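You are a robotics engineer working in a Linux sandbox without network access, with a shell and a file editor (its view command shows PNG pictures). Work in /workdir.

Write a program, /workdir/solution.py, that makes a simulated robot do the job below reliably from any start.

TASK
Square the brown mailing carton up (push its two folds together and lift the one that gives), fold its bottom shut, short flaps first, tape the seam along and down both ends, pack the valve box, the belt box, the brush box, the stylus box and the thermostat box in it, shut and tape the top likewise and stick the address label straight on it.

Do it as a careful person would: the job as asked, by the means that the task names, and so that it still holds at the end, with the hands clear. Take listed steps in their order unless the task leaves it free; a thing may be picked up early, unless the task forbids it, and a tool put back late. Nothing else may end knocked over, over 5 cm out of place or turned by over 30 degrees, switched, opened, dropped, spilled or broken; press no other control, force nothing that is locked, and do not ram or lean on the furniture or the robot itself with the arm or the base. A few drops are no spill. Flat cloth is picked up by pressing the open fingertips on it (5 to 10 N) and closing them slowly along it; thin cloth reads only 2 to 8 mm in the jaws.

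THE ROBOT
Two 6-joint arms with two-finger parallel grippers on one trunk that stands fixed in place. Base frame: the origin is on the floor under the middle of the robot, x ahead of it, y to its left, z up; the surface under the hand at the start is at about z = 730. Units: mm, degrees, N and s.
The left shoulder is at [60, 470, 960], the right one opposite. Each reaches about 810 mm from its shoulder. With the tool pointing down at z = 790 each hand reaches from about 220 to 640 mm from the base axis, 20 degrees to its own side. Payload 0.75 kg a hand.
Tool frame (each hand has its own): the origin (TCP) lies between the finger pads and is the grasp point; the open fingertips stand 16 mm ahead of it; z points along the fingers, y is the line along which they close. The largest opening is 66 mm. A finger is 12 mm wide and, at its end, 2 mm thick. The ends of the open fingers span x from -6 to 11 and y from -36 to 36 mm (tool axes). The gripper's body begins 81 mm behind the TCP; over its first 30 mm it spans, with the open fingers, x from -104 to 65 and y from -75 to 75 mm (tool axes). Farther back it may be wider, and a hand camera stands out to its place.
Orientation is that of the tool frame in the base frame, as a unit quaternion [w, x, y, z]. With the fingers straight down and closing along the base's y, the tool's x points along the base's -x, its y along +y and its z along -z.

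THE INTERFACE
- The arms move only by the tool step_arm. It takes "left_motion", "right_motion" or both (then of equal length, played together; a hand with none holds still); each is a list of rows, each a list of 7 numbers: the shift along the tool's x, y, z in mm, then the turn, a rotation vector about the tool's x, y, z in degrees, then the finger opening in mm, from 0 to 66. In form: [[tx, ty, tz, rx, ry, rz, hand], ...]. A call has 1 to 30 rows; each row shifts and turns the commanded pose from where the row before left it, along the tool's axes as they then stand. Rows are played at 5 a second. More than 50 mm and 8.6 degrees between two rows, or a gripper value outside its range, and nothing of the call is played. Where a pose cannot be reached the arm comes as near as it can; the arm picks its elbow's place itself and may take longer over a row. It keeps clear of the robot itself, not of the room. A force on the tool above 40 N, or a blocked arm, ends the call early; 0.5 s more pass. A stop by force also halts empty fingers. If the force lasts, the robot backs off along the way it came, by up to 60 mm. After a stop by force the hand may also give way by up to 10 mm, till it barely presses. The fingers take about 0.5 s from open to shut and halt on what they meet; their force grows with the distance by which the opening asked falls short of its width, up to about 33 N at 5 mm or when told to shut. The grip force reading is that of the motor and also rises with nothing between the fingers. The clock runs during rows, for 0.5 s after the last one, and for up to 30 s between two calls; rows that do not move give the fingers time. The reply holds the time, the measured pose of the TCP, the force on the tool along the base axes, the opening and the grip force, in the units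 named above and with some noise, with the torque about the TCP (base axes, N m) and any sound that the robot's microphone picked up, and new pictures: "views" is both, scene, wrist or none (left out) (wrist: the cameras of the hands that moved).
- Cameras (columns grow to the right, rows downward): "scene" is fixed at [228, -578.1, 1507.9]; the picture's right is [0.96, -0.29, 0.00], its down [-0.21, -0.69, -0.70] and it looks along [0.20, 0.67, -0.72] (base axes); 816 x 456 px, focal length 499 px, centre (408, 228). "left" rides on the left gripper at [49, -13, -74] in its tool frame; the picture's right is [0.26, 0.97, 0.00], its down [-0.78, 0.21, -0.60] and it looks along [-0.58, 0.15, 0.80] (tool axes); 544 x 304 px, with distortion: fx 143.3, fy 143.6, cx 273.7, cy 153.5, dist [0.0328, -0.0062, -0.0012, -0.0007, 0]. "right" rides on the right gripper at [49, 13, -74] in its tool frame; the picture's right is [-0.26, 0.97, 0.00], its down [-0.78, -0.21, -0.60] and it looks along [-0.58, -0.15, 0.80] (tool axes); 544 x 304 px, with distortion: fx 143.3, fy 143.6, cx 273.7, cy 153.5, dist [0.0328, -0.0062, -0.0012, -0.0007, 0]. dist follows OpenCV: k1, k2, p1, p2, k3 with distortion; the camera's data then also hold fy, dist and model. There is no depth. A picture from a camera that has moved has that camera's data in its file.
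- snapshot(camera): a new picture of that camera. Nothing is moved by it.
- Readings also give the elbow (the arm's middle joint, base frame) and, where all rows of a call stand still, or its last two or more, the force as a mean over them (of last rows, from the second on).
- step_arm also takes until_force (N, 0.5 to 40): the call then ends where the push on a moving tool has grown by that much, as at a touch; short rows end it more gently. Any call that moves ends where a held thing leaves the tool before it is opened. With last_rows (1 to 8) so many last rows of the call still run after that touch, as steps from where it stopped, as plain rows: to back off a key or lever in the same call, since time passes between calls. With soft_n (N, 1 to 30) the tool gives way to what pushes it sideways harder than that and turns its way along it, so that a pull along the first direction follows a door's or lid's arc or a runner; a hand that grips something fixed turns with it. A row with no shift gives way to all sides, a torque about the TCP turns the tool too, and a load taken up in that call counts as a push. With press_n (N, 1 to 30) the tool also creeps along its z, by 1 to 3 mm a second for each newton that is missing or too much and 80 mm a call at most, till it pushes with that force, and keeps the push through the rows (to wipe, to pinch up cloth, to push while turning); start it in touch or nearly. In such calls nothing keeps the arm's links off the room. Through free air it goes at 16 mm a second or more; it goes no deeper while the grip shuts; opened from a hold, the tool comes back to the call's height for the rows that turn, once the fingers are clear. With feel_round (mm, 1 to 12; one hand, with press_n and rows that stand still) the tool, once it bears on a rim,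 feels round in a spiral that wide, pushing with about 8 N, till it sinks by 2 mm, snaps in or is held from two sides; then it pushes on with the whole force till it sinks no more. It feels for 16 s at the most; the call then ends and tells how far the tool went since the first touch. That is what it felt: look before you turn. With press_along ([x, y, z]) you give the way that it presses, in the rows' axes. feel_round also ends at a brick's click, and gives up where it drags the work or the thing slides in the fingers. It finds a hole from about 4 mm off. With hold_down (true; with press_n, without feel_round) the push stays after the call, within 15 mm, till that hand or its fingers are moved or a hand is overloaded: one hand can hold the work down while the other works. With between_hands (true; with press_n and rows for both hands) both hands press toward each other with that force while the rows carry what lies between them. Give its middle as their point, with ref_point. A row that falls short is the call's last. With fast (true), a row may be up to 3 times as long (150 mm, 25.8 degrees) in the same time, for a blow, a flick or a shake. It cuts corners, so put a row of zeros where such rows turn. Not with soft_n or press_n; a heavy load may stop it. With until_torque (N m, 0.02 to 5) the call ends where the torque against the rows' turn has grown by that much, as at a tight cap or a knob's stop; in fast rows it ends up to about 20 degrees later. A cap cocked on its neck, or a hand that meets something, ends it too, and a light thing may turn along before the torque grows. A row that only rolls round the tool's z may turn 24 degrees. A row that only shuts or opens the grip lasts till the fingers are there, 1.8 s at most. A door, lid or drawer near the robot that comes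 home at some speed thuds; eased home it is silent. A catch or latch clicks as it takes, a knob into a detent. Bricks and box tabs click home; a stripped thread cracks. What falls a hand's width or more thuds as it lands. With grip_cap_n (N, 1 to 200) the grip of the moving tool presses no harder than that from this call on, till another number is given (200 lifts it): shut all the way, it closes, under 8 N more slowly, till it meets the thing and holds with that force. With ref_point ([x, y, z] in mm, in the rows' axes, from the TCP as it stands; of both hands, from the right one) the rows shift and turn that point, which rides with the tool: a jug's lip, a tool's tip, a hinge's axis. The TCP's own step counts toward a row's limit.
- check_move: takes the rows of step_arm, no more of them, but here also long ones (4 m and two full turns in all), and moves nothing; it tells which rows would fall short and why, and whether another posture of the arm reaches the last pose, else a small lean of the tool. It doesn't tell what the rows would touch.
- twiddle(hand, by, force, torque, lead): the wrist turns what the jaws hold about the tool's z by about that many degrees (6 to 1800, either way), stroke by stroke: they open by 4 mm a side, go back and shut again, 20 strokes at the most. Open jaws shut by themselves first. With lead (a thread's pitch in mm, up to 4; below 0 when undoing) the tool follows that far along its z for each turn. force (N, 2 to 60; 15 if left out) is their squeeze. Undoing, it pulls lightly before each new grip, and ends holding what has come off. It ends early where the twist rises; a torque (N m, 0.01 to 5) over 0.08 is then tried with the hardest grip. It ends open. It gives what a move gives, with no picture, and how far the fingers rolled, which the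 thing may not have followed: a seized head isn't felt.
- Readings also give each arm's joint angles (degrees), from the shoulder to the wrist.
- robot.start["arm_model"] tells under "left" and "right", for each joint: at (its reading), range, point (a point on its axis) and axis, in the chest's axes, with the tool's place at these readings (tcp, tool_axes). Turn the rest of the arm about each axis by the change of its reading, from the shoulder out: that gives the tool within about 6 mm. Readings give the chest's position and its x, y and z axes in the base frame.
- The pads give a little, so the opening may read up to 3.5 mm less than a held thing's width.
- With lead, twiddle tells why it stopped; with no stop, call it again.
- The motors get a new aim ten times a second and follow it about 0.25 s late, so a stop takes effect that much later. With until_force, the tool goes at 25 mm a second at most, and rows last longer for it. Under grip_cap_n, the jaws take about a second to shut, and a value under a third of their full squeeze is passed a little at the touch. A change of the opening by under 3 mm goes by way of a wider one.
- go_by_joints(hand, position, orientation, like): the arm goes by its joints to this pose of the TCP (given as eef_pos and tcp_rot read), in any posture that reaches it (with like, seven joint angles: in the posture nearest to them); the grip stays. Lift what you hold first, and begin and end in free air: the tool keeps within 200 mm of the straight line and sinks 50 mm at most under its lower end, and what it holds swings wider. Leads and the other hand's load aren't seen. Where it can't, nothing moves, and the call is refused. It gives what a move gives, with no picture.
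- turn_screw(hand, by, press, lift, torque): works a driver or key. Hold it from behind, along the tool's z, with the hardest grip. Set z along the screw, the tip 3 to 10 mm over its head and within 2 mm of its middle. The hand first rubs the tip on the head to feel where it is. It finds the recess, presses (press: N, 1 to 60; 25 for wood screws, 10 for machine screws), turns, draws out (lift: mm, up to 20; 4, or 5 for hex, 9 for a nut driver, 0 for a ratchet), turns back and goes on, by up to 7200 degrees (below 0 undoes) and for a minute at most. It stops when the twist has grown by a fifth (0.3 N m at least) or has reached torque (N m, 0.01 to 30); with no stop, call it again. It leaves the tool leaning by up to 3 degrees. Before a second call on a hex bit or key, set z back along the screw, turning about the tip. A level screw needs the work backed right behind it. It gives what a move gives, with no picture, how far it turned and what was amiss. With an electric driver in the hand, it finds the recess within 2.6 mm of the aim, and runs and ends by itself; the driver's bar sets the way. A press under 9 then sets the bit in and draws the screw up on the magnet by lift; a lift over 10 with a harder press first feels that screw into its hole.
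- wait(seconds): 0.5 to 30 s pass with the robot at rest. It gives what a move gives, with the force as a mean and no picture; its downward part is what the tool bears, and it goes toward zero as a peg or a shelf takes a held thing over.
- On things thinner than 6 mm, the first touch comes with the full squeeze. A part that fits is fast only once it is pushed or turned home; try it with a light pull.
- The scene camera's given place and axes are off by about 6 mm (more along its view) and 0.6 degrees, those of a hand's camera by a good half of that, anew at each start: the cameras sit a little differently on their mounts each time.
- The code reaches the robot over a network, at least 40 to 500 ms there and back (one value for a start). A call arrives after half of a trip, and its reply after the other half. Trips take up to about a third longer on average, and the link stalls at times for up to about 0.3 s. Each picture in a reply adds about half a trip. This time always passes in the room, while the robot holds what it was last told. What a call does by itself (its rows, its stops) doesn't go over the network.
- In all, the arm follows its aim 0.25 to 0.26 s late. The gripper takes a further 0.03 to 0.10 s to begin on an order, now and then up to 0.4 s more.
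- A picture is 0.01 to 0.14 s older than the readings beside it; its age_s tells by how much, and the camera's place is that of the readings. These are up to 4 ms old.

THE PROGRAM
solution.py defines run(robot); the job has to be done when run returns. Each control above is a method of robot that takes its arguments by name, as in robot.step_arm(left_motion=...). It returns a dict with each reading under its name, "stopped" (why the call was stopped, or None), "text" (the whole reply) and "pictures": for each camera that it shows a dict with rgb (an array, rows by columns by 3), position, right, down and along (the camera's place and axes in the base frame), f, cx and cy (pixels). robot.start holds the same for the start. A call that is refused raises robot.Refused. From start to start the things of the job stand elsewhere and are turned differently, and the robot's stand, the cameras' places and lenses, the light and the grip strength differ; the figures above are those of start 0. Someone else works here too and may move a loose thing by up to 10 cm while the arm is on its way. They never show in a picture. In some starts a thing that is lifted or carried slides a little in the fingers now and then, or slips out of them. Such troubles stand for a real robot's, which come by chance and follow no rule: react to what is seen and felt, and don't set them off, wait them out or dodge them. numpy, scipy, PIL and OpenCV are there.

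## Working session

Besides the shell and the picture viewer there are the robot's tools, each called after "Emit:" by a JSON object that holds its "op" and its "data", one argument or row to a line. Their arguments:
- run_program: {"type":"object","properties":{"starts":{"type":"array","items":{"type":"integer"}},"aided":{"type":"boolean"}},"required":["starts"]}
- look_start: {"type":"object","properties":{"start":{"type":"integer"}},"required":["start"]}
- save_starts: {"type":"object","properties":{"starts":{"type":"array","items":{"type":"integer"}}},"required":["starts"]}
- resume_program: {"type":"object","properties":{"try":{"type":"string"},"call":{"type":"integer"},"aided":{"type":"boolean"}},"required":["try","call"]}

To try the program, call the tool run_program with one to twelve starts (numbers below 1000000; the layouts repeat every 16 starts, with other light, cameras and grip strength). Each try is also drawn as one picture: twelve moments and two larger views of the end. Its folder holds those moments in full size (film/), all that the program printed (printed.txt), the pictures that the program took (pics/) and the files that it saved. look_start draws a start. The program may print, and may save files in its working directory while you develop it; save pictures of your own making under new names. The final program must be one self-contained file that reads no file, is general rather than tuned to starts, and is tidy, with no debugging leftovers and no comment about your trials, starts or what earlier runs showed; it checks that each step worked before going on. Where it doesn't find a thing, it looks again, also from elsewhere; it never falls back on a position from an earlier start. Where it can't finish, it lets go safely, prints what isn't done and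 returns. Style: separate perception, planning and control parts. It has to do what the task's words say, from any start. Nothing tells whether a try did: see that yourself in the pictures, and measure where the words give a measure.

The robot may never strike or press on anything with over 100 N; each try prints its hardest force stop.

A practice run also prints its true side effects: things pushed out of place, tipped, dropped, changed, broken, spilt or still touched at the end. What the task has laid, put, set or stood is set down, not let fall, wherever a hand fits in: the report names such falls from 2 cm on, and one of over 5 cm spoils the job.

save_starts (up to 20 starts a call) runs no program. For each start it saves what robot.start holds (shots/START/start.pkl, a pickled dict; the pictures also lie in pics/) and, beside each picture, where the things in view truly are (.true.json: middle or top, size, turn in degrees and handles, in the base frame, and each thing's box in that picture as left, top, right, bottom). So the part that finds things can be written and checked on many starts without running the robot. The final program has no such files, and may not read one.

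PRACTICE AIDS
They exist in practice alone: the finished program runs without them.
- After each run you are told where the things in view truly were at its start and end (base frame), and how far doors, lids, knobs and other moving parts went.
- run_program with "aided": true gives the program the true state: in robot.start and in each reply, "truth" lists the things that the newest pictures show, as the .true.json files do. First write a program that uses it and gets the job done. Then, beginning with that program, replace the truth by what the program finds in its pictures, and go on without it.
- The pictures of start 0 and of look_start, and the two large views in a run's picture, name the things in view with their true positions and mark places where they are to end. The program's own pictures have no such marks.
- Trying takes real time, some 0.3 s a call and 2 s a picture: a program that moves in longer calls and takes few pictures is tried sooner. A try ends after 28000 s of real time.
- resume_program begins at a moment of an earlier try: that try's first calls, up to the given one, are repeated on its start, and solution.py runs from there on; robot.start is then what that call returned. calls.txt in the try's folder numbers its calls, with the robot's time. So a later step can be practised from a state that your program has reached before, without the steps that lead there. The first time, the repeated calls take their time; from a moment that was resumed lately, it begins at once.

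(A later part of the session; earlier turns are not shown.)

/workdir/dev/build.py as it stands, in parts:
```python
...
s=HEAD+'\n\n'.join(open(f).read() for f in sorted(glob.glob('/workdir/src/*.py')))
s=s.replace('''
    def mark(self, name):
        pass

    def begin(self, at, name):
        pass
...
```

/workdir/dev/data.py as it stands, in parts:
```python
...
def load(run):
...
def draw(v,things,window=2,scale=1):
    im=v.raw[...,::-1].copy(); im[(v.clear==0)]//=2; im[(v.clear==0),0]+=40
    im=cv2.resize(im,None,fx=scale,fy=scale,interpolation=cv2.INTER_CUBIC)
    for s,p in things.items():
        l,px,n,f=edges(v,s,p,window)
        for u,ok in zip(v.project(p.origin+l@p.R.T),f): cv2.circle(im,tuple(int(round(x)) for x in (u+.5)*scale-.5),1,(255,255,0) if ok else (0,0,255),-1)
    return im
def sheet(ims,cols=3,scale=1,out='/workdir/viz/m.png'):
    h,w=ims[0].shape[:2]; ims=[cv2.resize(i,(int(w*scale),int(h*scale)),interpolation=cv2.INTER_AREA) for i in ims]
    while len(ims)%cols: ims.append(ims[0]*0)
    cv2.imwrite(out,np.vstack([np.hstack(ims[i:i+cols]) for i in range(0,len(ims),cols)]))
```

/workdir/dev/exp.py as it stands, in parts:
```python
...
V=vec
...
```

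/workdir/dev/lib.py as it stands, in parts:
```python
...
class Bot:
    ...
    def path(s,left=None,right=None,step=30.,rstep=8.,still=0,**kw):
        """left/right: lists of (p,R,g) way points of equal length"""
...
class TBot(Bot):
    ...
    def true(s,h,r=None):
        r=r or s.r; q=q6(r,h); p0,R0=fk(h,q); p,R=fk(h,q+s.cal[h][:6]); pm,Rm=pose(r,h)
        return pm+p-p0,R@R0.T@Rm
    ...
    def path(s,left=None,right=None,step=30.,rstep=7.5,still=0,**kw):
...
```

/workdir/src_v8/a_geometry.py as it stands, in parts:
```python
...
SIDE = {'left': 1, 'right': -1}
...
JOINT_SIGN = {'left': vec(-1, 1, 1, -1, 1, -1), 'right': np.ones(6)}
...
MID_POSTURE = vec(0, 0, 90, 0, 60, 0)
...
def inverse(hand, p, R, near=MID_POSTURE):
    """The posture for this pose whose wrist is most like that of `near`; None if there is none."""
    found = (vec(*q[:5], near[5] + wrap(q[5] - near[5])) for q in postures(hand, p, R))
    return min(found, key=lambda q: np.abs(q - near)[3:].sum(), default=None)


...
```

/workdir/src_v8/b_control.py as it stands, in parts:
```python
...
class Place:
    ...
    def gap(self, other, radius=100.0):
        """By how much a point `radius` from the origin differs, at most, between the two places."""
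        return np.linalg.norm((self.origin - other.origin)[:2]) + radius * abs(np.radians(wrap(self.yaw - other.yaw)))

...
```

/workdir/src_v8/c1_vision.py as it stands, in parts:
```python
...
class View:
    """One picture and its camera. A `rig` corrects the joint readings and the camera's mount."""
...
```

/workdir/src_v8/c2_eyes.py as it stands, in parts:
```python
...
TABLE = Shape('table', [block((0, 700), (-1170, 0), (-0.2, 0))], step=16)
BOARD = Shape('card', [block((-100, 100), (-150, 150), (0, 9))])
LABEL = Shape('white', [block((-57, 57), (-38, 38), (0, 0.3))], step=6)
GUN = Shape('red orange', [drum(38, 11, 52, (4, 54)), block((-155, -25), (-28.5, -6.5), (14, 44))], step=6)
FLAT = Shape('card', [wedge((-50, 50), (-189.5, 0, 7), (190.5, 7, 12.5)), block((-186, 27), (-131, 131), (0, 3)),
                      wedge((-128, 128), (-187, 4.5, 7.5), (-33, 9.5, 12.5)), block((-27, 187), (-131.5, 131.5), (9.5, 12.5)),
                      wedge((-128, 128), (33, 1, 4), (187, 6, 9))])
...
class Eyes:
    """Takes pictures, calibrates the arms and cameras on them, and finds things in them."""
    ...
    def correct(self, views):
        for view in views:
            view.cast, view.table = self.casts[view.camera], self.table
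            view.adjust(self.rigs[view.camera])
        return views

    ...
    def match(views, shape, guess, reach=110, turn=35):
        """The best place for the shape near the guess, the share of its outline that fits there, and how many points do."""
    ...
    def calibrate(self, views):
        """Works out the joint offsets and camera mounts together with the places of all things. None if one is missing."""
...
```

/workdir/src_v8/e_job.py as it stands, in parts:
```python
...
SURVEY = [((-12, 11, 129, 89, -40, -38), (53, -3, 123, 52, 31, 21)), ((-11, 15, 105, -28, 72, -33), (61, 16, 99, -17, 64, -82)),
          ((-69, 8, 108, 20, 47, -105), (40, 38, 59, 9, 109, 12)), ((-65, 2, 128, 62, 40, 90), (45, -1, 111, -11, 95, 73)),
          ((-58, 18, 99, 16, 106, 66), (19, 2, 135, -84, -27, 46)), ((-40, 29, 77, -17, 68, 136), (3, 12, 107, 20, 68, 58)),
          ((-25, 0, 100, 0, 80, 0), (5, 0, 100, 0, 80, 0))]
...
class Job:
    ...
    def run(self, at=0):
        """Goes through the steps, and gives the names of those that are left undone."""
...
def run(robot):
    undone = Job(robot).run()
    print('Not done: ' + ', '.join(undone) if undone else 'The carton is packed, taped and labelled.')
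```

```bash
cd /workdir; cat > dev/replay.py <<'E'
"""Views of a built run, rebuilt from its saved pictures."""
import sys; sys.path.insert(0,'/workdir/dev')
from data import *
import json,re
class Run:
    def __init__(s,run):
        s.run=run; st=run.split('start')[1]; S=pickle.load(open(f'/workdir/shots/{st}/start.pkl','rb')); s.S=S
        s.mount={c:View(c,S['pictures'][c],S).mount for c in SIDE}
        s.files={int(f.split('/')[-1][:-4].split('_')[0]):f for f in glob.glob(f'/workdir/runs/{run}/pics/*.png')}
        s.truth={t['name']:t for f in glob.glob(f'/workdir/shots/{st}/pics/*.true.json') for t in (lambda j:j if isinstance(j,list) else j.get('things',[]))(json.load(open(f)))}
        s.eyes=Eyes(None); ns=sorted(n for n in s.files if n); s.ns=ns
        ck=f'/workdir/runs/{run}/cal.pkl'
        if os.path.exists(ck): s.eyes.rigs,s.eyes.casts,s.eyes.table,th=pickle.load(open(ck,'rb'))
        else:
            views=[s.view(n,0,V(*SURVEY[k//2][k%2]) if k<14 else None) for k,n in enumerate(ns[:15])]
            t=s.eyes.calibrate(views); th=[t[k] for k in (FLAT,TABLE,BOARD,LABEL,GUN)]
            pickle.dump((s.eyes.rigs,s.eyes.casts,s.eyes.table,th),open(ck,'wb'))
        s.things=dict(zip((FLAT,TABLE,BOARD,LABEL,GUN),th))
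    def view(s,n,grip=0,near=MID_POSTURE):
        f=s.files[n]; c=f[:-4].split('_')[-1]; p=json.load(open(f[:-4]+'.json')); p['rgb']=cv2.imread(f)[...,::-1].copy(); reply={}
        if c in SIDE:
            Rc=np.array([p['right'],p['down'],p['along']]).T; u,_,vt=np.linalg.svd(Rc@s.mount[c][1].T); R=u@vt; tcp=V(*p['position'])-R@s.mount[c][0]
            q=inverse(c,tcp,R,near); x,y,z,w=Rotation.from_matrix(R).as_quat()
            reply={c+'_eef_pos':tcp,c+'_tcp_rot':[w,x,y,z],c+'_joint angles':np.insert(q*JOINT_SIGN[c],2,0),c+'_grip_width':grip}
        v=View(c,p,reply); v.raw=p['rgb']; v.n=n; s.eyes.correct([v]); return v
fmt=lambda p:'none' if p is None else f'({p.origin[0]:.0f},{p.origin[1]:.0f},{p.yaw:.1f})'
E
cat > dev/t71.py <<'E'
from replay import *
r=Run('077_start71'); g=r.things[GUN]; print('survey',fmt(g), r.truth.get('red tape gun'))
ims=[]
for n,grip,a in (183,0,(120,45)),(187,0,(160,65)),(192,45,(12,6)),(273,0,(120,45)),(278,45,(12,6)),(304,0,(120,45)),(308,45,(12,6)),(334,0,(120,45)),(338,45,(12,6)):
    v=r.view(n,grip); p,f,c=Eyes.match([v],GUN,g,*a); print(n,fmt(p),round(f,2),c,'gap',round(p.gap(g,90)))
    ims.append(draw(v,{GUN:p}))
    if not grip and f>=.5: g=p
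sheet(ims)
E
cd dev; time python3 t71.py
```

```text
survey (511,-363,9.3) None
183 (503,-367,8.3) 0.57 56 gap 11
187 (509,-365,8.9) 0.85 67 gap 8
192 (507,-366,8.4) 0.87 86 gap 3
273 (497,-369,3.6) 0.55 52 gap 21
278 (512,-363,6.1) 0.72 62 gap 20
304 (497,-369,3.6) 0.52 49 gap 0
308 (512,-363,6.1) 0.78 66 gap 20
334 (499,-368,3.9) 0.54 51 gap 2
338 (509,-364,5.1) 0.86 74 gap 13
real	0m17.162s
user	0m16.645s
sys	0m0.460s
```

View /workdir/viz/m.png

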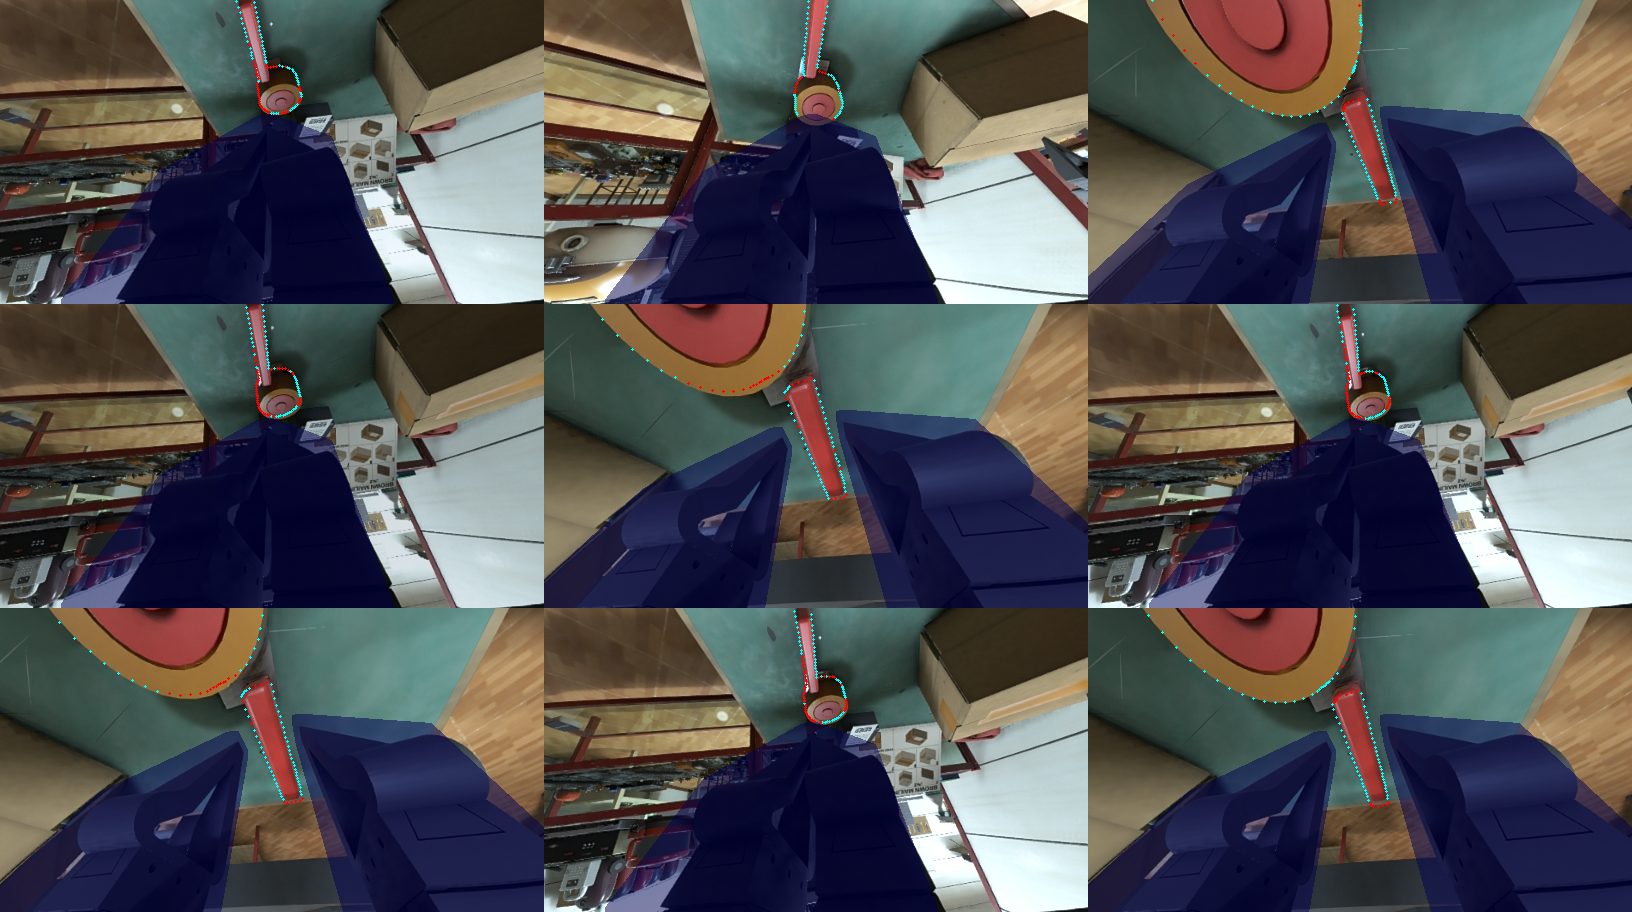

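```bash
cd /workdir/dev; cat > endon.py <<'E'
"""endon.py RUN...: lists the pairs of pictures taken after the gun was put back"""
import sys,glob,json,numpy as np
def groups(run):
    fs=sorted(glob.glob(f'/workdir/runs/{run}/pics/*.png'),key=lambda f:int(f.split('/')[-1].split('_')[0])); seq=[(int(f.split('/')[-1].split('_')[0]),f[:-4].split('_')[-1],json.load(open(f[:-4]+'.json'))) for f in fs]
    out=[]; i=0
    ready=lambda j:j['position'][1]<-350 and j['position'][2]>1000 and j['along'][2]>-0.3
    while i<len(seq)-1:
        if seq[i][1]=='right' and seq[i-1][1]=='right' and ready(seq[i][2]) and ready(seq[i-1][2]):
            g=[]; k=i+1
            while k+1<len(seq) and seq[k][1]=='left' and seq[k+1][0]==seq[k][0]+1 and (not g or seq[k][0]-g[-1][1]<=5): g.append((seq[k][0],seq[k+1][0])); k+=2
            out.append((seq[i-1][0],seq[i][0],g))
        i+=1
    return out
if __name__=='__main__':
    for r in sys.argv[1:]: print(r,groups(r))
E
python3 endon.py $(cd ../runs; ls -d 077*); cat ../runs/077_start71/pics/204_right.json
```

```text
077_start64 [(197, 226, [(239, 240)]), (458, 486, [(498, 499)])]
077_start65 [(198, 232, [(245, 246), (249, 250), (253, 254)]), (289, 322, [(335, 336), (339, 340), (343, 344)]), (376, 409, [(422, 423)]), (656, 691, [(704, 705)])]
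077_start66 [(210, 239, [(252, 253), (256, 257), (260, 261)]), (296, 340, [(353, 354)]), (575, 602, [(614, 615)])]
077_start67 [(213, 245, [(259, 260)]), (483, 515, [(529, 530), (533, 534), (537, 538)]), (573, 604, [(617, 618), (621, 622), (625, 626)]), (660, 690, [(704, 705), (708, 709), (712, 713)]), (748, 779, [(793, 794), (797, 798)])]
077_start68 [(194, 223, [(236, 237)]), (443, 470, [(482, 483)])]
077_start69 [(199, 228, [(242, 243)]), (506, 533, [(547, 548)])]
077_start70 [(198, 227, []), (460, 489, [(502, 503)])]
077_start71 [(204, 234, [(247, 248), (251, 252), (255, 256)])]
077_start74 [(202, 231, [(244, 245)]), (451, 478, [(491, 492)])]
077_start75 [(201, 229, [(243, 244)]), (467, 494, [(507, 508)])]
077_start76 [(205, 239, [(252, 253)]), (463, 492, [(505, 506), (509, 510), (513, 514)]), (548, 576, [(589, 590), (593, 594), (597, 598)]), (634, 664, [(676, 677)])]
077_start79 [(231, 260, [(274, 275)]), (498, 526, [(539, 540)])]
{"position": [455.5, -442.6, 1130.8], "right": [-0.0495, 0.9587, 0.2799], "down": [-0.6099, -0.2509, 0.7517], "along": [0.7909, -0.1335, 0.5972], "f": 143.3, "cx": 273.7, "cy": 153.5, "fy": 143.6, "dist": [0.0328, -0.0062, -0.0012, -0.0007, 0], "model": "radial", "age_s": 0.077}
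```

```bash
cd /workdir/dev; cat > tapes.py <<'E'
"""tapes.py RUN...: after each taping, both ends enlarged"""
import sys,cv2,glob,numpy as np
from endon import groups
ims=[]
for r in sys.argv[1:]:
    for a,b,g in groups(r):
        if not g: continue
        pair=[]
        for n in g[0]:
            f=glob.glob(f'/workdir/runs/{r}/pics/{n:03d}_*.png')[0]; i=cv2.imread(f)[0:150,195:355]; i=cv2.resize(i,None,fx=1.7,fy=1.7,interpolation=cv2.INTER_CUBIC)[::-1,::-1].copy()
            cv2.putText(i,f'{r[-2:]} {n} {f[:-4].split("_")[-1]} x{len(g)}',(2,14),0,.55,(0,255,255) if len(g)<3 else (0,0,255),2); pair.append(i)
        ims.append(np.hstack(pair))
while len(ims)%3: ims.append(ims[0]*0)
cv2.imwrite('/workdir/viz/m.png',np.vstack([np.hstack(ims[i:i+3]) for i in range(0,len(ims),3)]))
E
python3 tapes.py 077_start65 077_start66 077_start67
```

```text
(no output)
```

View /workdir/viz/m.png

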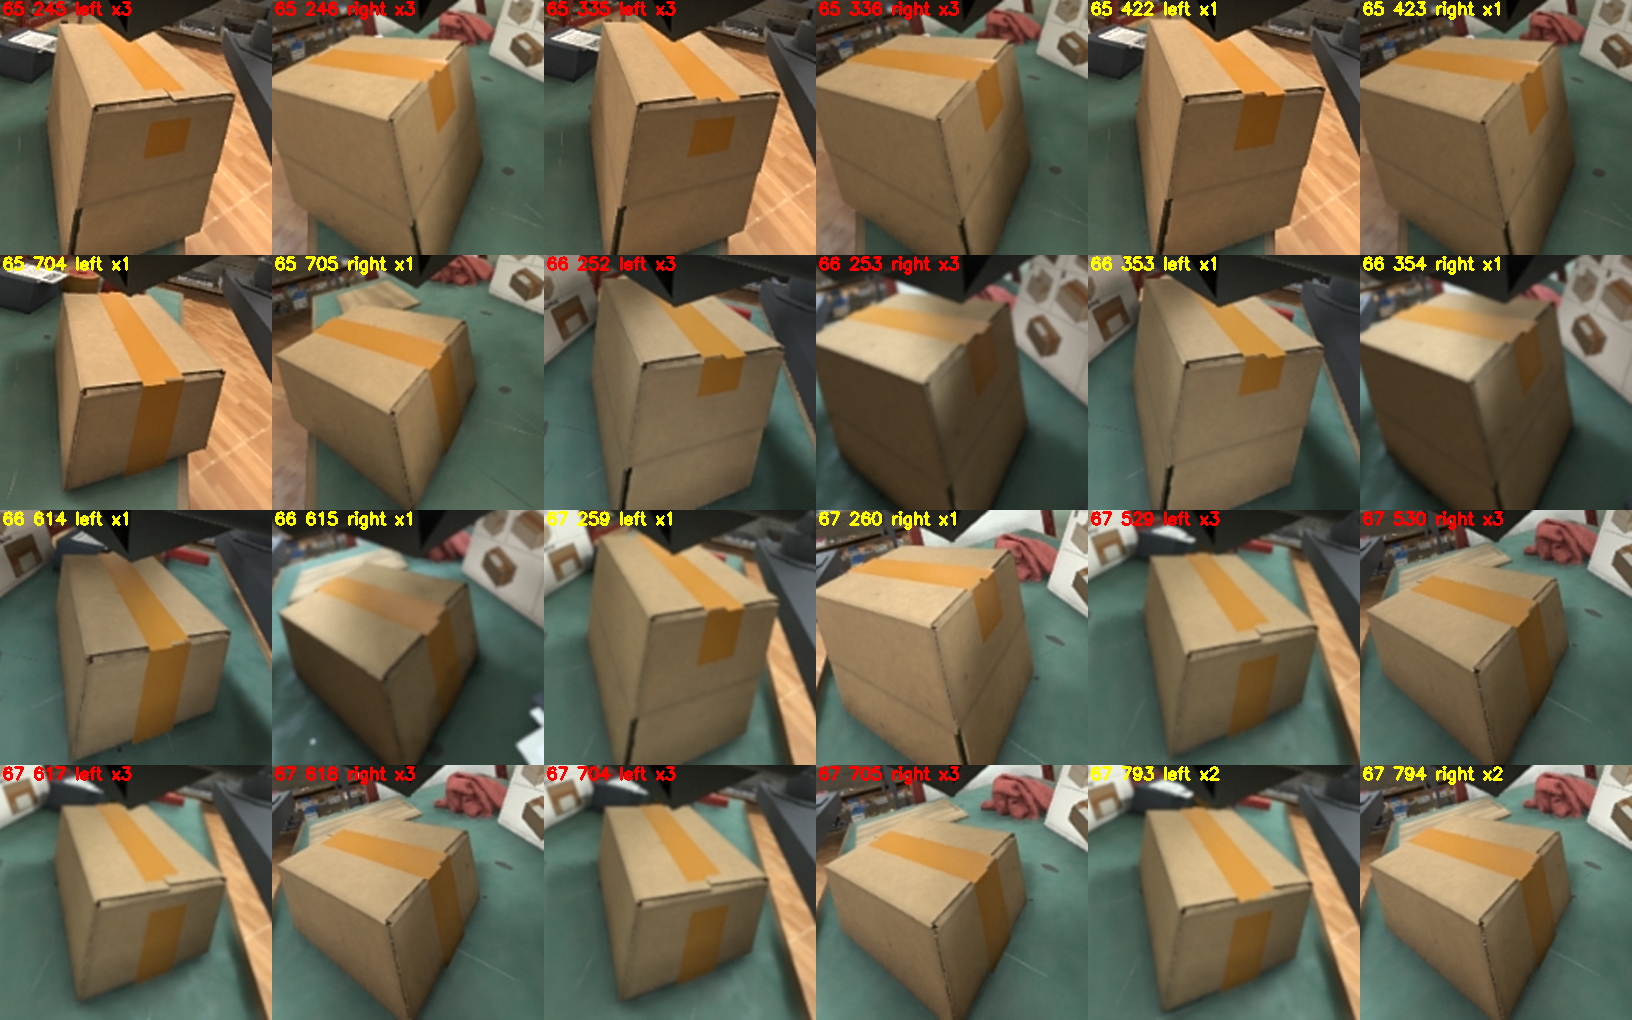

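```bash
cd /workdir/dev; python3 tapes.py 077_start64 077_start68 077_start69 077_start70 077_start71 077_start74 077_start75 077_start76 077_start79; cat gv.py
```

```text
"""gv.py RUNPREFIX..: true roller (u,v,z,lean) at each roll mark beside the believed v"""
import sys; sys.path.insert(0,'/workdir/dev')
from full import *
import re
for d in sorted(sum((glob.glob(f'/workdir/runs/{a}*') for a in sys.argv[1:]),[])):
    try: L=pickle.load(open(d+'/log.pkl','rb'))
    except Exception: continue
    T={}; R={}
    for r in L:
        now={t['name']:t for t in r.get('truth',[])}; T.update(now)
        if 'red tape gun' in now and 'brown mailing carton' in T and T['brown mailing carton']['centre'][2]>750:
            p,f=true_carton(T); rim=p.shifted(0,0,182 if T['brown mailing carton']['centre'][2]>830 else 103)
            t=now['red tape gun']; dd=rim.R.T@(V(*t['handles'][0])-V(*t['centre'])); c=rim.local(V(*t['centre']))
            Ln=np.degrees(np.arctan2(-dd[0],dd[2]))-10.6; co,s=cos_sin(Ln); R[r['n']]=(c[0]+141*s-48*co,c[1]-1.5*dd[1],c[2]-141*co-48*s,Ln)
    o=[]
    for l in open(d+'/dev.txt'):
        m=re.match(r'\s*(\d+) -- \((.*?)\) (\S+) (\S+) (\S+) \[.*?\] (\S+) (.*) \[.*\] ?(\S*)',l)
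        if m:
            n=int(m[1]); k=R.get(n)
            if k: o.append('%.0f,%.0f,%.0f/%.0f'%k+''.join(w[0] for w in m[7].split(', ') if w!='None').upper())
        if o and ('taped' in l or 'Trouble' in l): print(d[-11:].replace('_start',' '),n,l.strip()[:14],'\n  ',*o); o=[]
```

View /workdir/viz/m.png

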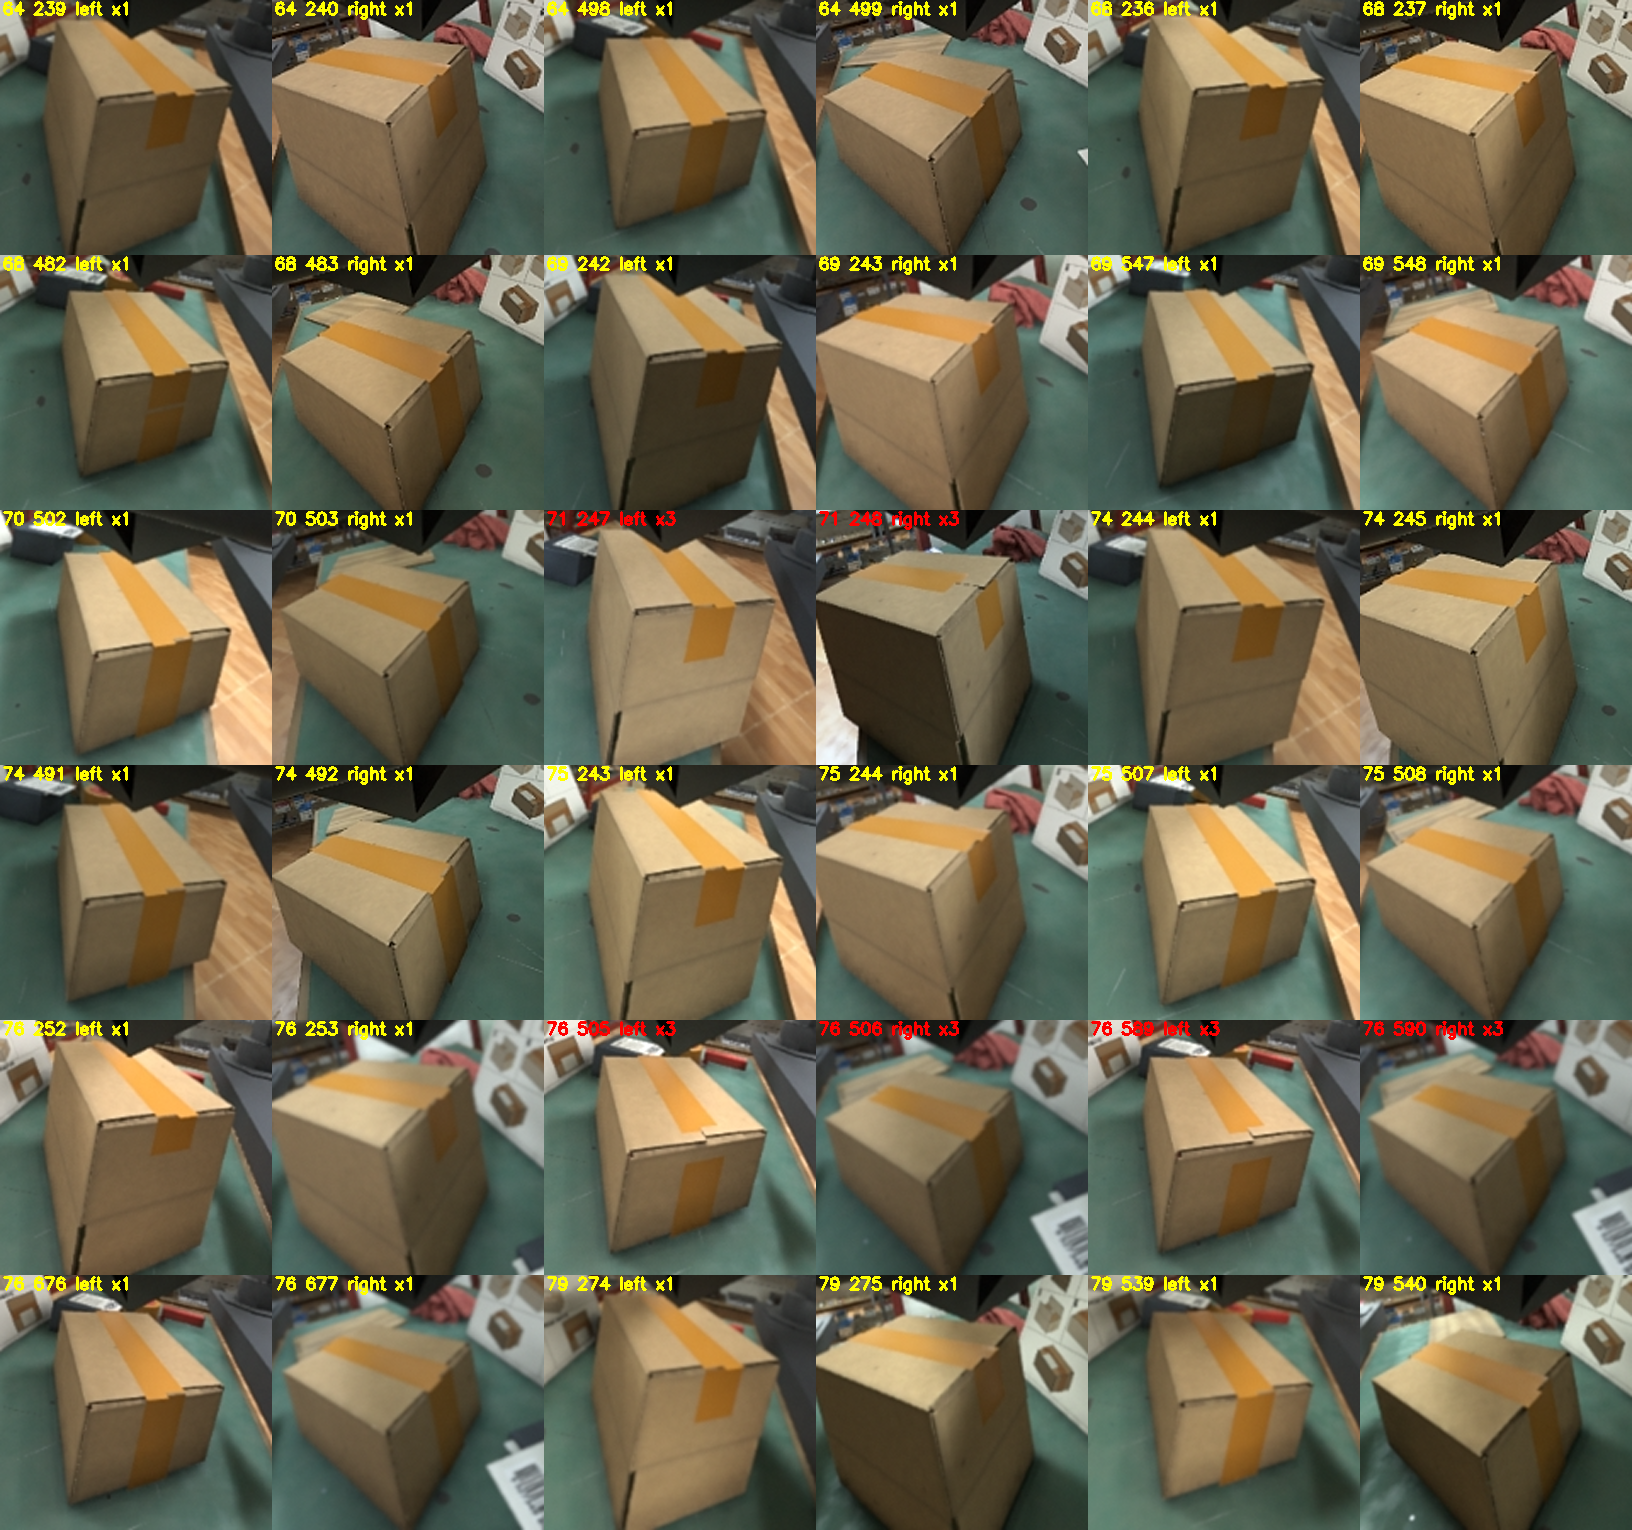

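```bash
cd /workdir/dev; python3 gv.py 075 076
```

```text
075 36 184 taped 0.00 
   130,-12,-55/0 129,-12,-56/0 127,-10,-56/-0 130,-11,-35/0R 128,-10,-15/-1R 134,-0,12/-2 112,-1,14/3 109,3,15/14R 94,3,14/19 35,2,14/23RR 1,6,15/25R -34,11,15/26R -127,15,-21/51R -125,8,-41/45SR -124,9,-43/45 -123,10,-48/45 -124,9,-62/47
075 36 266 taped 1.00 
   128,-12,-56/1 128,-11,-55/1 126,-9,-55/1 128,-9,-36/1R 128,-9,-14/-0R 127,8,11/-3 104,7,15/3R 73,1,14/6R 36,-2,15/3R -19,-5,14/7RR -53,-6,14/10R -92,-5,15/10R -137,3,-12/50R -126,1,-30/47 -125,1,-29/47 -125,5,-35/47R -123,2,-49/49R
075 36 515 taped 1.00 
   127,3,-52/-0R 129,0,-52/0 129,4,-34/1SR 127,5,-11/-0R 130,6,15/-3 104,3,16/2 70,2,14/5RR 36,-2,14/3R -18,-2,14/8RR -54,-3,14/10R -90,-5,15/10R -138,-1,-14/50R -125,-13,-30/48R -125,-10,-31/48 -126,-10,-39/48R -125,-7,-51/48SR
075 37 186 taped 1.00 
   129,-3,-48/0R 129,2,-29/1R 130,-1,-6/0R 131,0,20/-2 105,-1,21/3 75,-3,14/7R 43,-1,13/5R -16,-5,14/8RR -51,-4,14/11R -89,1,15/11R -133,4,-11/51 -125,-2,-24/50R -126,-5,-30/50 -125,-4,-49/50R
075 37 449 taped 1.00 
   128,4,-46/-0R 128,7,-28/0R 128,6,-8/0R 131,8,21/-2 104,4,22/3 71,1,14/5RR 37,1,14/4R -23,-1,14/7RR -54,1,14/10R -94,2,14/10RR -136,10,-12/51 -125,-1,-24/50R -127,-7,-30/49 -126,-7,-45/50R
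075 38 194 taped 1.00 
   128,9,-54/0R 128,10,-35/1R 127,10,-11/0R 125,15,17/-3 98,14,18/2 68,12,14/6RR 31,7,14/3R -27,4,14/7RR -61,1,14/9R -98,4,14/9R -142,7,-14/51 -125,-13,-18/53R -125,-13,-24/53 -126,-10,-42/52R
075 38 432 taped 1.00 
   126,9,-47/-2R 128,3,-29/-1R 128,4,-9/-1R 132,11,19/-2 104,10,20/3 71,5,14/5RR 35,-1,14/3R -22,-2,14/6RR -55,-2,14/9R -93,-0,14/9R -135,5,-12/50 -125,-1,-25/48R -127,-9,-32/48 -127,-10,-45/49R
075 39 196 taped 0.57 
   128,-3,-51/-1R 128,-3,-51/-1 127,-4,-50/-1 126,-4,-32/-1R 130,-5,-10/-1R 134,2,15/-2 109,0,16/2 108,2,14/12R 45,-7,14/4R -14,-1,14/7RR -51,2,14/9R -87,2,14/10R -130,14,-7/50 -125,0,-27/45SR -124,1,-34/45 -124,0,-53/46R
075 39 276 taped 0.57 
   127,7,-53/-0 129,7,-32/1R 129,8,-12/1R 130,13,16/-3 105,10,18/2 109,11,15/14R 79,5,14/15R 20,4,14/18R -18,5,14/20R -50,10,14/21R -132,11,-18/50R -125,0,-33/47 -125,-0,-40/47SR -125,2,-58/47
075 39 355 taped 0.57 
   129,0,-56/1 130,-1,-36/2R 129,4,-14/1R 128,17,13/-3 105,17,15/3 73,15,14/5 40,12,14/4 -22,-2,13/7SR -56,-3,14/9R -95,1,14/9RR -138,3,-14/50 -124,8,-29/48 -124,9,-36/48SR -123,11,-54/47R
075 39 439 taped 1.00 
   130,-2,-43/-0R 130,-3,-46/0 129,-1,-28/-0R 129,0,-6/-0R 133,11,21/-2 107,14,19/3 75,8,14/6RR 39,2,14/3R -19,3,14/7RR -54,3,14/9R -93,3,14/10RR -136,17,1/50 -136,15,-4/50 -139,13,-9/50 -124,5,-17/47 -125,5,-17/47R -125,5,-25/46 -123,8,-41/47R
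075 39 675 taped 1.00 
   127,10,-48/-0R 127,11,-48/-0 128,11,-27/0R 128,9,-7/-0R 134,9,20/-2 107,8,23/3 72,4,14/5R 38,1,14/3R -18,1,14/7R -53,2,14/10R -91,3,14/10R -135,8,-8/50R -128,-8,-29/47R -125,-8,-41/47R -127,-4,-52/47SR
075 42 183 taped 1.00 
   128,2,-53/-1R 130,2,-34/-0R 128,1,-11/-1R 132,6,16/-3 105,3,18/1 76,2,14/5RR 39,0,14/2R -17,1,14/6R -51,2,14/9R -90,2,14/9R -133,9,-8/49 -124,2,-22/48R -124,1,-29/48 -123,3,-46/48R
075 42 411 taped 1.00 
   128,6,-53/-2RSR 128,9,-34/-2SR 129,11,-13/-1R 129,19,17/-3 107,17,17/2 73,16,14/4RR 40,10,14/3R -19,5,14/6R -52,3,14/9R -88,5,14/9R -133,10,-10/50 -126,-1,-19/49R -125,-6,-24/50 -125,-9,-40/51R
075 43 191 taped 1.00 
   129,4,-51/0R 128,3,-29/0R 129,4,-8/0R 132,8,19/-2 107,9,22/3 78,0,14/8RR 44,-0,14/5R -16,5,14/8RR -51,1,15/11R -90,7,15/10R -134,15,-6/51 -124,0,-20/49R -126,-4,-27/48 -126,-2,-44/48R
075 43 450 taped 1.00 
   128,4,-50/-0RSR 129,6,-29/0SR 129,9,-8/1R 132,13,14/-3 106,15,17/3 73,5,14/5RR 40,3,14/4R -20,-4,14/7RR -53,-3,14/10R -90,1,14/10R -135,8,-7/51R -126,-6,-26/48R -125,-4,-32/48 -126,-0,-47/48R
075 48 188 taped 1.00 
   129,4,-52/0R 127,4,-30/0R 128,1,-10/0R 133,3,18/-1 105,4,20/3 76,1,14/7RR 42,0,14/5R -18,0,14/7R -51,-0,14/11R -88,4,15/11R -134,10,-7/51 -125,1,-21/49R -124,-2,-27/49 -125,0,-43/49R
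075 48 432 Trouble with " 
   128,12,-44/-0R 128,12,-26/-0R 127,15,-5/-0R 136,23,22/-1 108,19,20/4 129,22,-12/17
075 48 519 taped 1.00 
   127,15,-49/-1R 129,13,-32/-0SRSR 127,16,-11/-1R 131,22,19/-3 132,21,25/-2 102,19,27/2 68,15,14/5RR 34,15,15/3R -23,11,14/7RR -58,8,14/10R -95,8,14/10R -137,11,-14/51 -125,-1,-18/53R -126,-13,-29/52 -126,-10,-44/52R
075 49 243 taped 0.79 
   128,8,-55/2 128,4,-56/2 129,2,-57/2 129,6,-35/2R 127,4,-14/0R 129,19,13/-2 100,19,16/2 69,16,14/5 36,10,14/3SR -25,1,13/7RR -58,1,14/9R -97,-0,14/10R -143,8,-10/50 -124,10,-27/49 -124,9,-29/48 -124,9,-33/48R -123,11,-50/49
075 49 498 taped 0.70 
   129,8,-45/1R 128,7,-46/1 127,8,-45/0 128,9,-28/1R 128,6,-8/0R 130,19,18/-2 103,22,19/3 70,19,14/5 38,15,15/3 -24,-3,14/6SRR -56,-4,14/9R -99,-4,15/8R -138,8,-4/50 -137,10,-7/51 -128,3,-23/47 -127,6,-28/47R -127,9,-47/47R
075 49 581 taped 0.87 
   128,9,-53/1R 129,13,-51/1 127,14,-32/1SR 128,16,-13/1R 130,23,15/-2 104,21,17/3 75,19,14/6 37,8,14/4SR -23,-1,15/6RR -55,-1,14/10R -92,-2,14/10R -138,5,-12/50 -127,-4,-32/47 -125,-2,-33/47SR -126,0,-39/47R -125,-0,-51/49SR
076 50 189 taped 1.00 
   128,-1,-50/-2R 129,-3,-30/-1R 127,-3,-9/-1R 130,1,22/-3 99,-4,23/3 72,-6,14/5R 39,-6,14/3R -19,-5,14/7RR -53,-2,14/9R -89,2,14/9R -131,5,-13/51 -125,1,-25/50R -125,-0,-20/50 -124,2,-31/50 -124,3,-47/50R
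076 50 444 taped 1.00 
   128,3,-48/-2R 129,6,-31/-1R 127,10,-9/-2R 133,17,22/-2 100,12,22/3 72,9,14/5RR 38,9,15/3R -21,6,15/6RR -56,7,14/9R -93,9,14/9RR -137,13,-15/50 -126,12,-18/52R -126,17,-13/52R -125,21,-21/53 -125,19,-36/54
076 51 264 taped 1.00 
   128,-5,-53/-1R 128,-4,-33/-1R 128,-4,-13/-1R 130,-0,21/-3 99,-8,20/2 73,-8,14/5R 38,-6,14/3R -16,-7,14/7RR -51,-7,14/9R -88,-4,14/10R -132,3,-8/51 -127,-4,-26/48R -126,-2,-25/48 -125,0,-31/48 -126,1,-49/48R
076 51 519 taped 0.57 
   127,2,-48/-2R 128,6,-29/-1R 127,7,-8/-1R 132,7,25/-3 102,1,24/2 77,-2,14/5R 41,-3,14/3R -15,-3,14/7R -47,-1,14/10R -87,2,14/9R -129,7,-12/50 -126,-11,-29/47SR -127,-8,-25/47 -128,-4,-32/47 -126,-4,-49/48RSR
076 51 601 taped 1.00 
   127,-4,-47/-2R 127,1,-27/-1R 126,3,-7/-2R 133,4,24/-2 100,-4,25/3 73,-3,14/5R 41,-4,13/3R -18,-1,14/7R -52,-1,14/10R -87,6,14/10R -133,12,-10/50 -127,-9,-29/48R -126,-7,-21/48 -126,-6,-31/48 -127,-6,-46/48R
076 56 207 taped 1.00 
   126,-7,-47/-0R 126,-5,-48/-0 126,-7,-29/-0R 128,-7,-8/0R 132,-3,25/-2 100,-9,23/3 69,-7,14/5RR 37,-5,14/4R -18,-2,14/7RR -55,-1,14/10R -94,-1,14/9R -135,7,-8/51 -124,9,-23/48R -124,11,-19/48 -124,9,-32/48 -124,10,-47/48R
076 56 447 taped 1.00 
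   128,2,-48/-0R 127,0,-30/-0R 128,4,-9/0R 132,11,22/-2 99,3,22/3 73,-2,14/6RR 37,-4,14/4R -20,-6,14/7RR -51,-4,14/10R -93,-1,14/9RR -134,4,-12/51 -127,-10,-30/47R -126,-10,-29/47 -127,-7,-38/47R -125,-8,-53/48SR
076 57 192 taped 1.00 
   129,-4,-52/1R 127,-2,-53/1 128,-2,-34/1R 128,-5,-11/0R 130,-1,21/-2 97,-7,25/3 71,-11,14/6R 40,-8,14/4R -20,-6,14/7R -54,-5,14/10R -93,-4,14/10R -136,5,-10/51R -125,4,-30/48R -126,3,-30/48 -125,6,-31/47 -125,5,-34/48 -124,6,-49/49R
076 57 460 taped 1.00 
   130,-5,-50/1R 127,-4,-31/1SRSR 127,-2,-9/1R 132,-4,23/-2 95,-6,26/2 67,-9,14/5RR 35,-5,14/4R -23,-6,14/7RR -56,-4,14/10R -96,-2,14/10RR -136,1,-12/52 -128,-14,-27/48 -125,-14,-22/49R -126,-12,-31/49 -128,-10,-51/48RSR
076 60 190 Trouble with " 
   127,-10,-51/-2R 126,-9,-30/-2R 127,-11,-9/-2R 132,-4,23/-3 105,-11,23/3 74,-12,14/5R 41,-9,14/4R -17,-6,14/7RR -51,-3,14/9R -89,-1,14/9R -128,3,-9/51 -127,-4,-26/48R -126,-1,-24/47 -125,1,-32/48 -126,2,-51/48R
076 61 195 taped 1.00 
   128,-11,-49/-1R 130,-13,-30/-1R 128,-5,-12/-1R 132,1,21/-1 101,-4,22/4 74,-1,14/6R 39,0,14/4R -18,-1,14/7R -51,2,14/11R -92,5,14/10R -135,12,-6/50 -137,15,-9/51 -124,6,-13/52R -123,8,-4/52 -125,6,-20/52R -123,6,-38/52R
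076 61 455 taped 1.00 
   129,-11,-54/-1R 127,-3,-33/-2SR 127,2,-9/-2R 132,5,21/-2 102,-3,22/3 73,-0,14/5R 40,-1,14/4R -18,-2,14/7R -55,-1,14/10R -89,1,14/11R -137,13,-14/50 -125,12,-23/51R -127,11,-19/50 -126,8,-26/51 -127,12,-46/51R
076 62 220 taped 1.00 
   126,-8,-50/-1R 126,-5,-31/-0R 127,-6,-9/-0R 128,0,24/-2 95,-5,24/3 67,-5,14/6RR 33,-9,14/4R -24,-2,14/7R -60,-1,14/10R -96,3,14/10R -138,8,-11/51 -126,5,-16/53R -126,4,-15/52 -127,1,-26/52R -126,1,-42/52R
076 62 469 taped 1.00 
   127,-5,-50/0R 127,-5,-29/1SRSR 126,-4,-9/0R 129,-0,23/-1 94,-8,25/3 66,-2,14/5RR 33,-5,14/4R -25,-6,14/7RR -61,-4,14/9R -98,4,14/10R -140,6,-13/50 -127,2,-18/52R -126,-4,-14/52R -128,-6,-27/51R -127,-6,-42/52R
```

```bash
cd /workdir; grep -A40 "STEP 6" runs/076_start50/dev.txt | cut -c1-190; sed -n '/^19[0-9] /,/^250 /p' runs/077_start67/calls.txt | head -3
```

```text
STEP 6 tape the bottom call 130 t=266
  143 carton (391,-30,-54.7) 1 51 62 0.93 281 guess (385,-35,-56.5) true (397,-32,-54.0) 2 95 92 53 53
  146 -- held l dp [ 1. -1. -0.] F [ 3. -4. 13.] 65.4 r dp [ 0.  0. -2.] F [4. 2. 2.] 0.3
  149 carton (391,-30,-55.5) 1 90 64 0.81 119 guess (391,-30,-54.7) true (398,-31,-54.0) 2 95 92 90 90
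  152 see GUN (360,-431,4.0) 0.72 68 guess (368,-430,3.7) true (374,-430,4.0)
  157 see GUN (365,-428,4.1) 0.65 58 guess (360,-431,4.0) true (374,-430,4.0)
  168 -- gun in hand [-1.  0. -5.] [-42.  -17.5  20. ]
  173 -- (126.0, -44.0, 0.0, 0.0, 6.0) 123 -6 -46 [0. 0. 0. 0.] 23.5 rip [ 2.2 -6.  -5.2] 1.08 33.0
  174 -- (126.0, -20.0, 0.0, 0.0, 10.0) 118 -9 -23 [ 0.  -1.1  0.   0. ] 24.8 rip [  4.8  -2.9 -10.5] 1.20 32.9
  175 -- (126.0, 2.0, 0.0, 0.0, 14.0) 119 -8 -1 [ 0.  -0.7  0.   0. ] 26.1 rip [  5.5  -4.  -10.5] 1.31 33.2
  176 -- (129.0, 37.0, -3.0) 128 -7 32 [ 0.  -0.8  0.   0. ] 21.8 None [ 0.6  0.5 -9. ] 0.10 33.0
  177 -- (95.0, 36.0, 2.0) 95 -12 33 [ 0.  -1.2  0.   0. ] 21.8 None [ 4.9  5.3 -6. ] 0.05 32.6
  178 -- (60.0, 18.0, 4.0, 9.0) 70 -3 22 [ 0.  -2.2  0.   0. ] 21.8 rip [-0.6 -4.7  7.4] 0.08 33.2
  179 -- (26.0, 18.0, 2.0, 9.0) 37 -2 22 [ 0.  -3.9  0.   0. ] 21.8 rip [ 0.3 -4.1  7.1] 0.03 32.8
  182 -- (-30.0, 18.0, 6.0, 9.0) -21 -1 22 [ 0.  -4.3  0.   0. ] 21.8 rip, rip [ 0.8 -4.8  7.3] 0.12 33.7
  183 -- (-64.0, 18.0, 9.0, 9.0) -55 2 22 [ 0.  -3.7  0.   0. ] 21.8 rip [-1.  -5.6  8.1] 0.22 33.3
  184 -- (-101.0, 12.0, 9.0, 9.0) -91 5 15 [ 0.  -3.9  0.   0. ] 21.8 rip [ 0.5 -6.3  6.9] 0.25 33.2
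  185 -- (-139.0, -17.0, 50.0) -135 6 -14 [ 0.  -3.8  0.   0. ] 21.8 None [-0.1  1.2 -1.5] 0.03 32.7
  186 -- (-126.0, -16.0, 50.0, 0.0, 5.0) -117 9 -14 [0.  0.1 0.  0. ] 23.8 rip [-2.4 17.1 -6.4] 0.86 33.1
  187 -- (-126.0, -10.0, 50.0, 0.0, 9.0) -118 12 -8 [0.  2.6 0.  0. ] 25.0 None [-2.7  5.8 -8.4] 0.93 33.4
  188 -- (-126.0, -33.0, 50.0, 0.0, 11.0) -120 13 -22 [0.  3.4 0.  0. ] 25.6 None [-2.9  6.6  0.2] 0.90 32.7
  189 -- (-126.0, -50.0, 50.0, 0.0, 13.0) -120 13 -38 [0.  3.4 0.  0. ] 25.8 rip [-3.4  7.1 -0.1] 0.98 33.5
  195 -- gun in hand [ 14.   0. -10.] [-47.6 -17.5  20. ]
  208 carton (392,-30,-55.4) 2 90 90 0.94 191 guess (391,-30,-54.7) true (398,-30,-54.0) 2 95 92 90 90
   taped 1.00
STEP 7 turn the carton over call 208 t=410
  224 carton (355,34,-88.4) -2 4 4 0.92 208 guess (349,39,-86.2) true (361,32,-88.0) -2 0 -0 1 1
STEP 8 spread the long top flaps call 224 t=450
  230 -- flared l dp [ -9. -14.   8.] F [-6.  2.  6.] 0.0 r dp [ 8. -5.  5.] F [3. 1. 7.] 0.0
  236 carton (353,32,-88.2) -2 -52 -45 0.90 215 guess (355,34,-88.4) true (358,31,-88.0) -2 0 -0 -50 -50
STEP 9 pack the valve box call 236 t=476
  239 see valve (285,287,-2.4) 0.89 66 guess (287,285,-2.8) true (292,283,178.0)
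  244 see valve (288,285,-2.4) 1.00 58 guess (285,287,-2.4) true (292,283,178.0)
  252 -- valve l dp [-1.  0.  1.] F [ 2. -1.  2.] 36.6 r dp [-4. -3. -1.] F [1. 2. 1.] 0.0
STEP 10 pack the belt box call 255 t=503
  258 see belt (279,400,-3.4) 0.68 45 guess (282,401,-2.6) true (287,400,178.0)
  263 see belt (282,401,-2.5) 0.98 55 guess (279,400,-3.4) true (287,400,178.0)
  272 -- belt l dp [-0. -3.  4.] F [ 2. -1.  2.] 52.5 r dp [-4. -4. -0.] F [ 0.  1. -1.] 0.0
STEP 11 pack the brush box call 275 t=532
  278 see brush (408,282,-7.4) 0.72 39 guess (410,283,-2.6) true (415,282,178.0)
  283 see brush (411,283,-2.6) 1.00 42 guess (408,282,-7.4) true (415,282,178.0)
190 405.1 s step_arm
191 407.8 s step_arm
192 409.4 s step_arm
```

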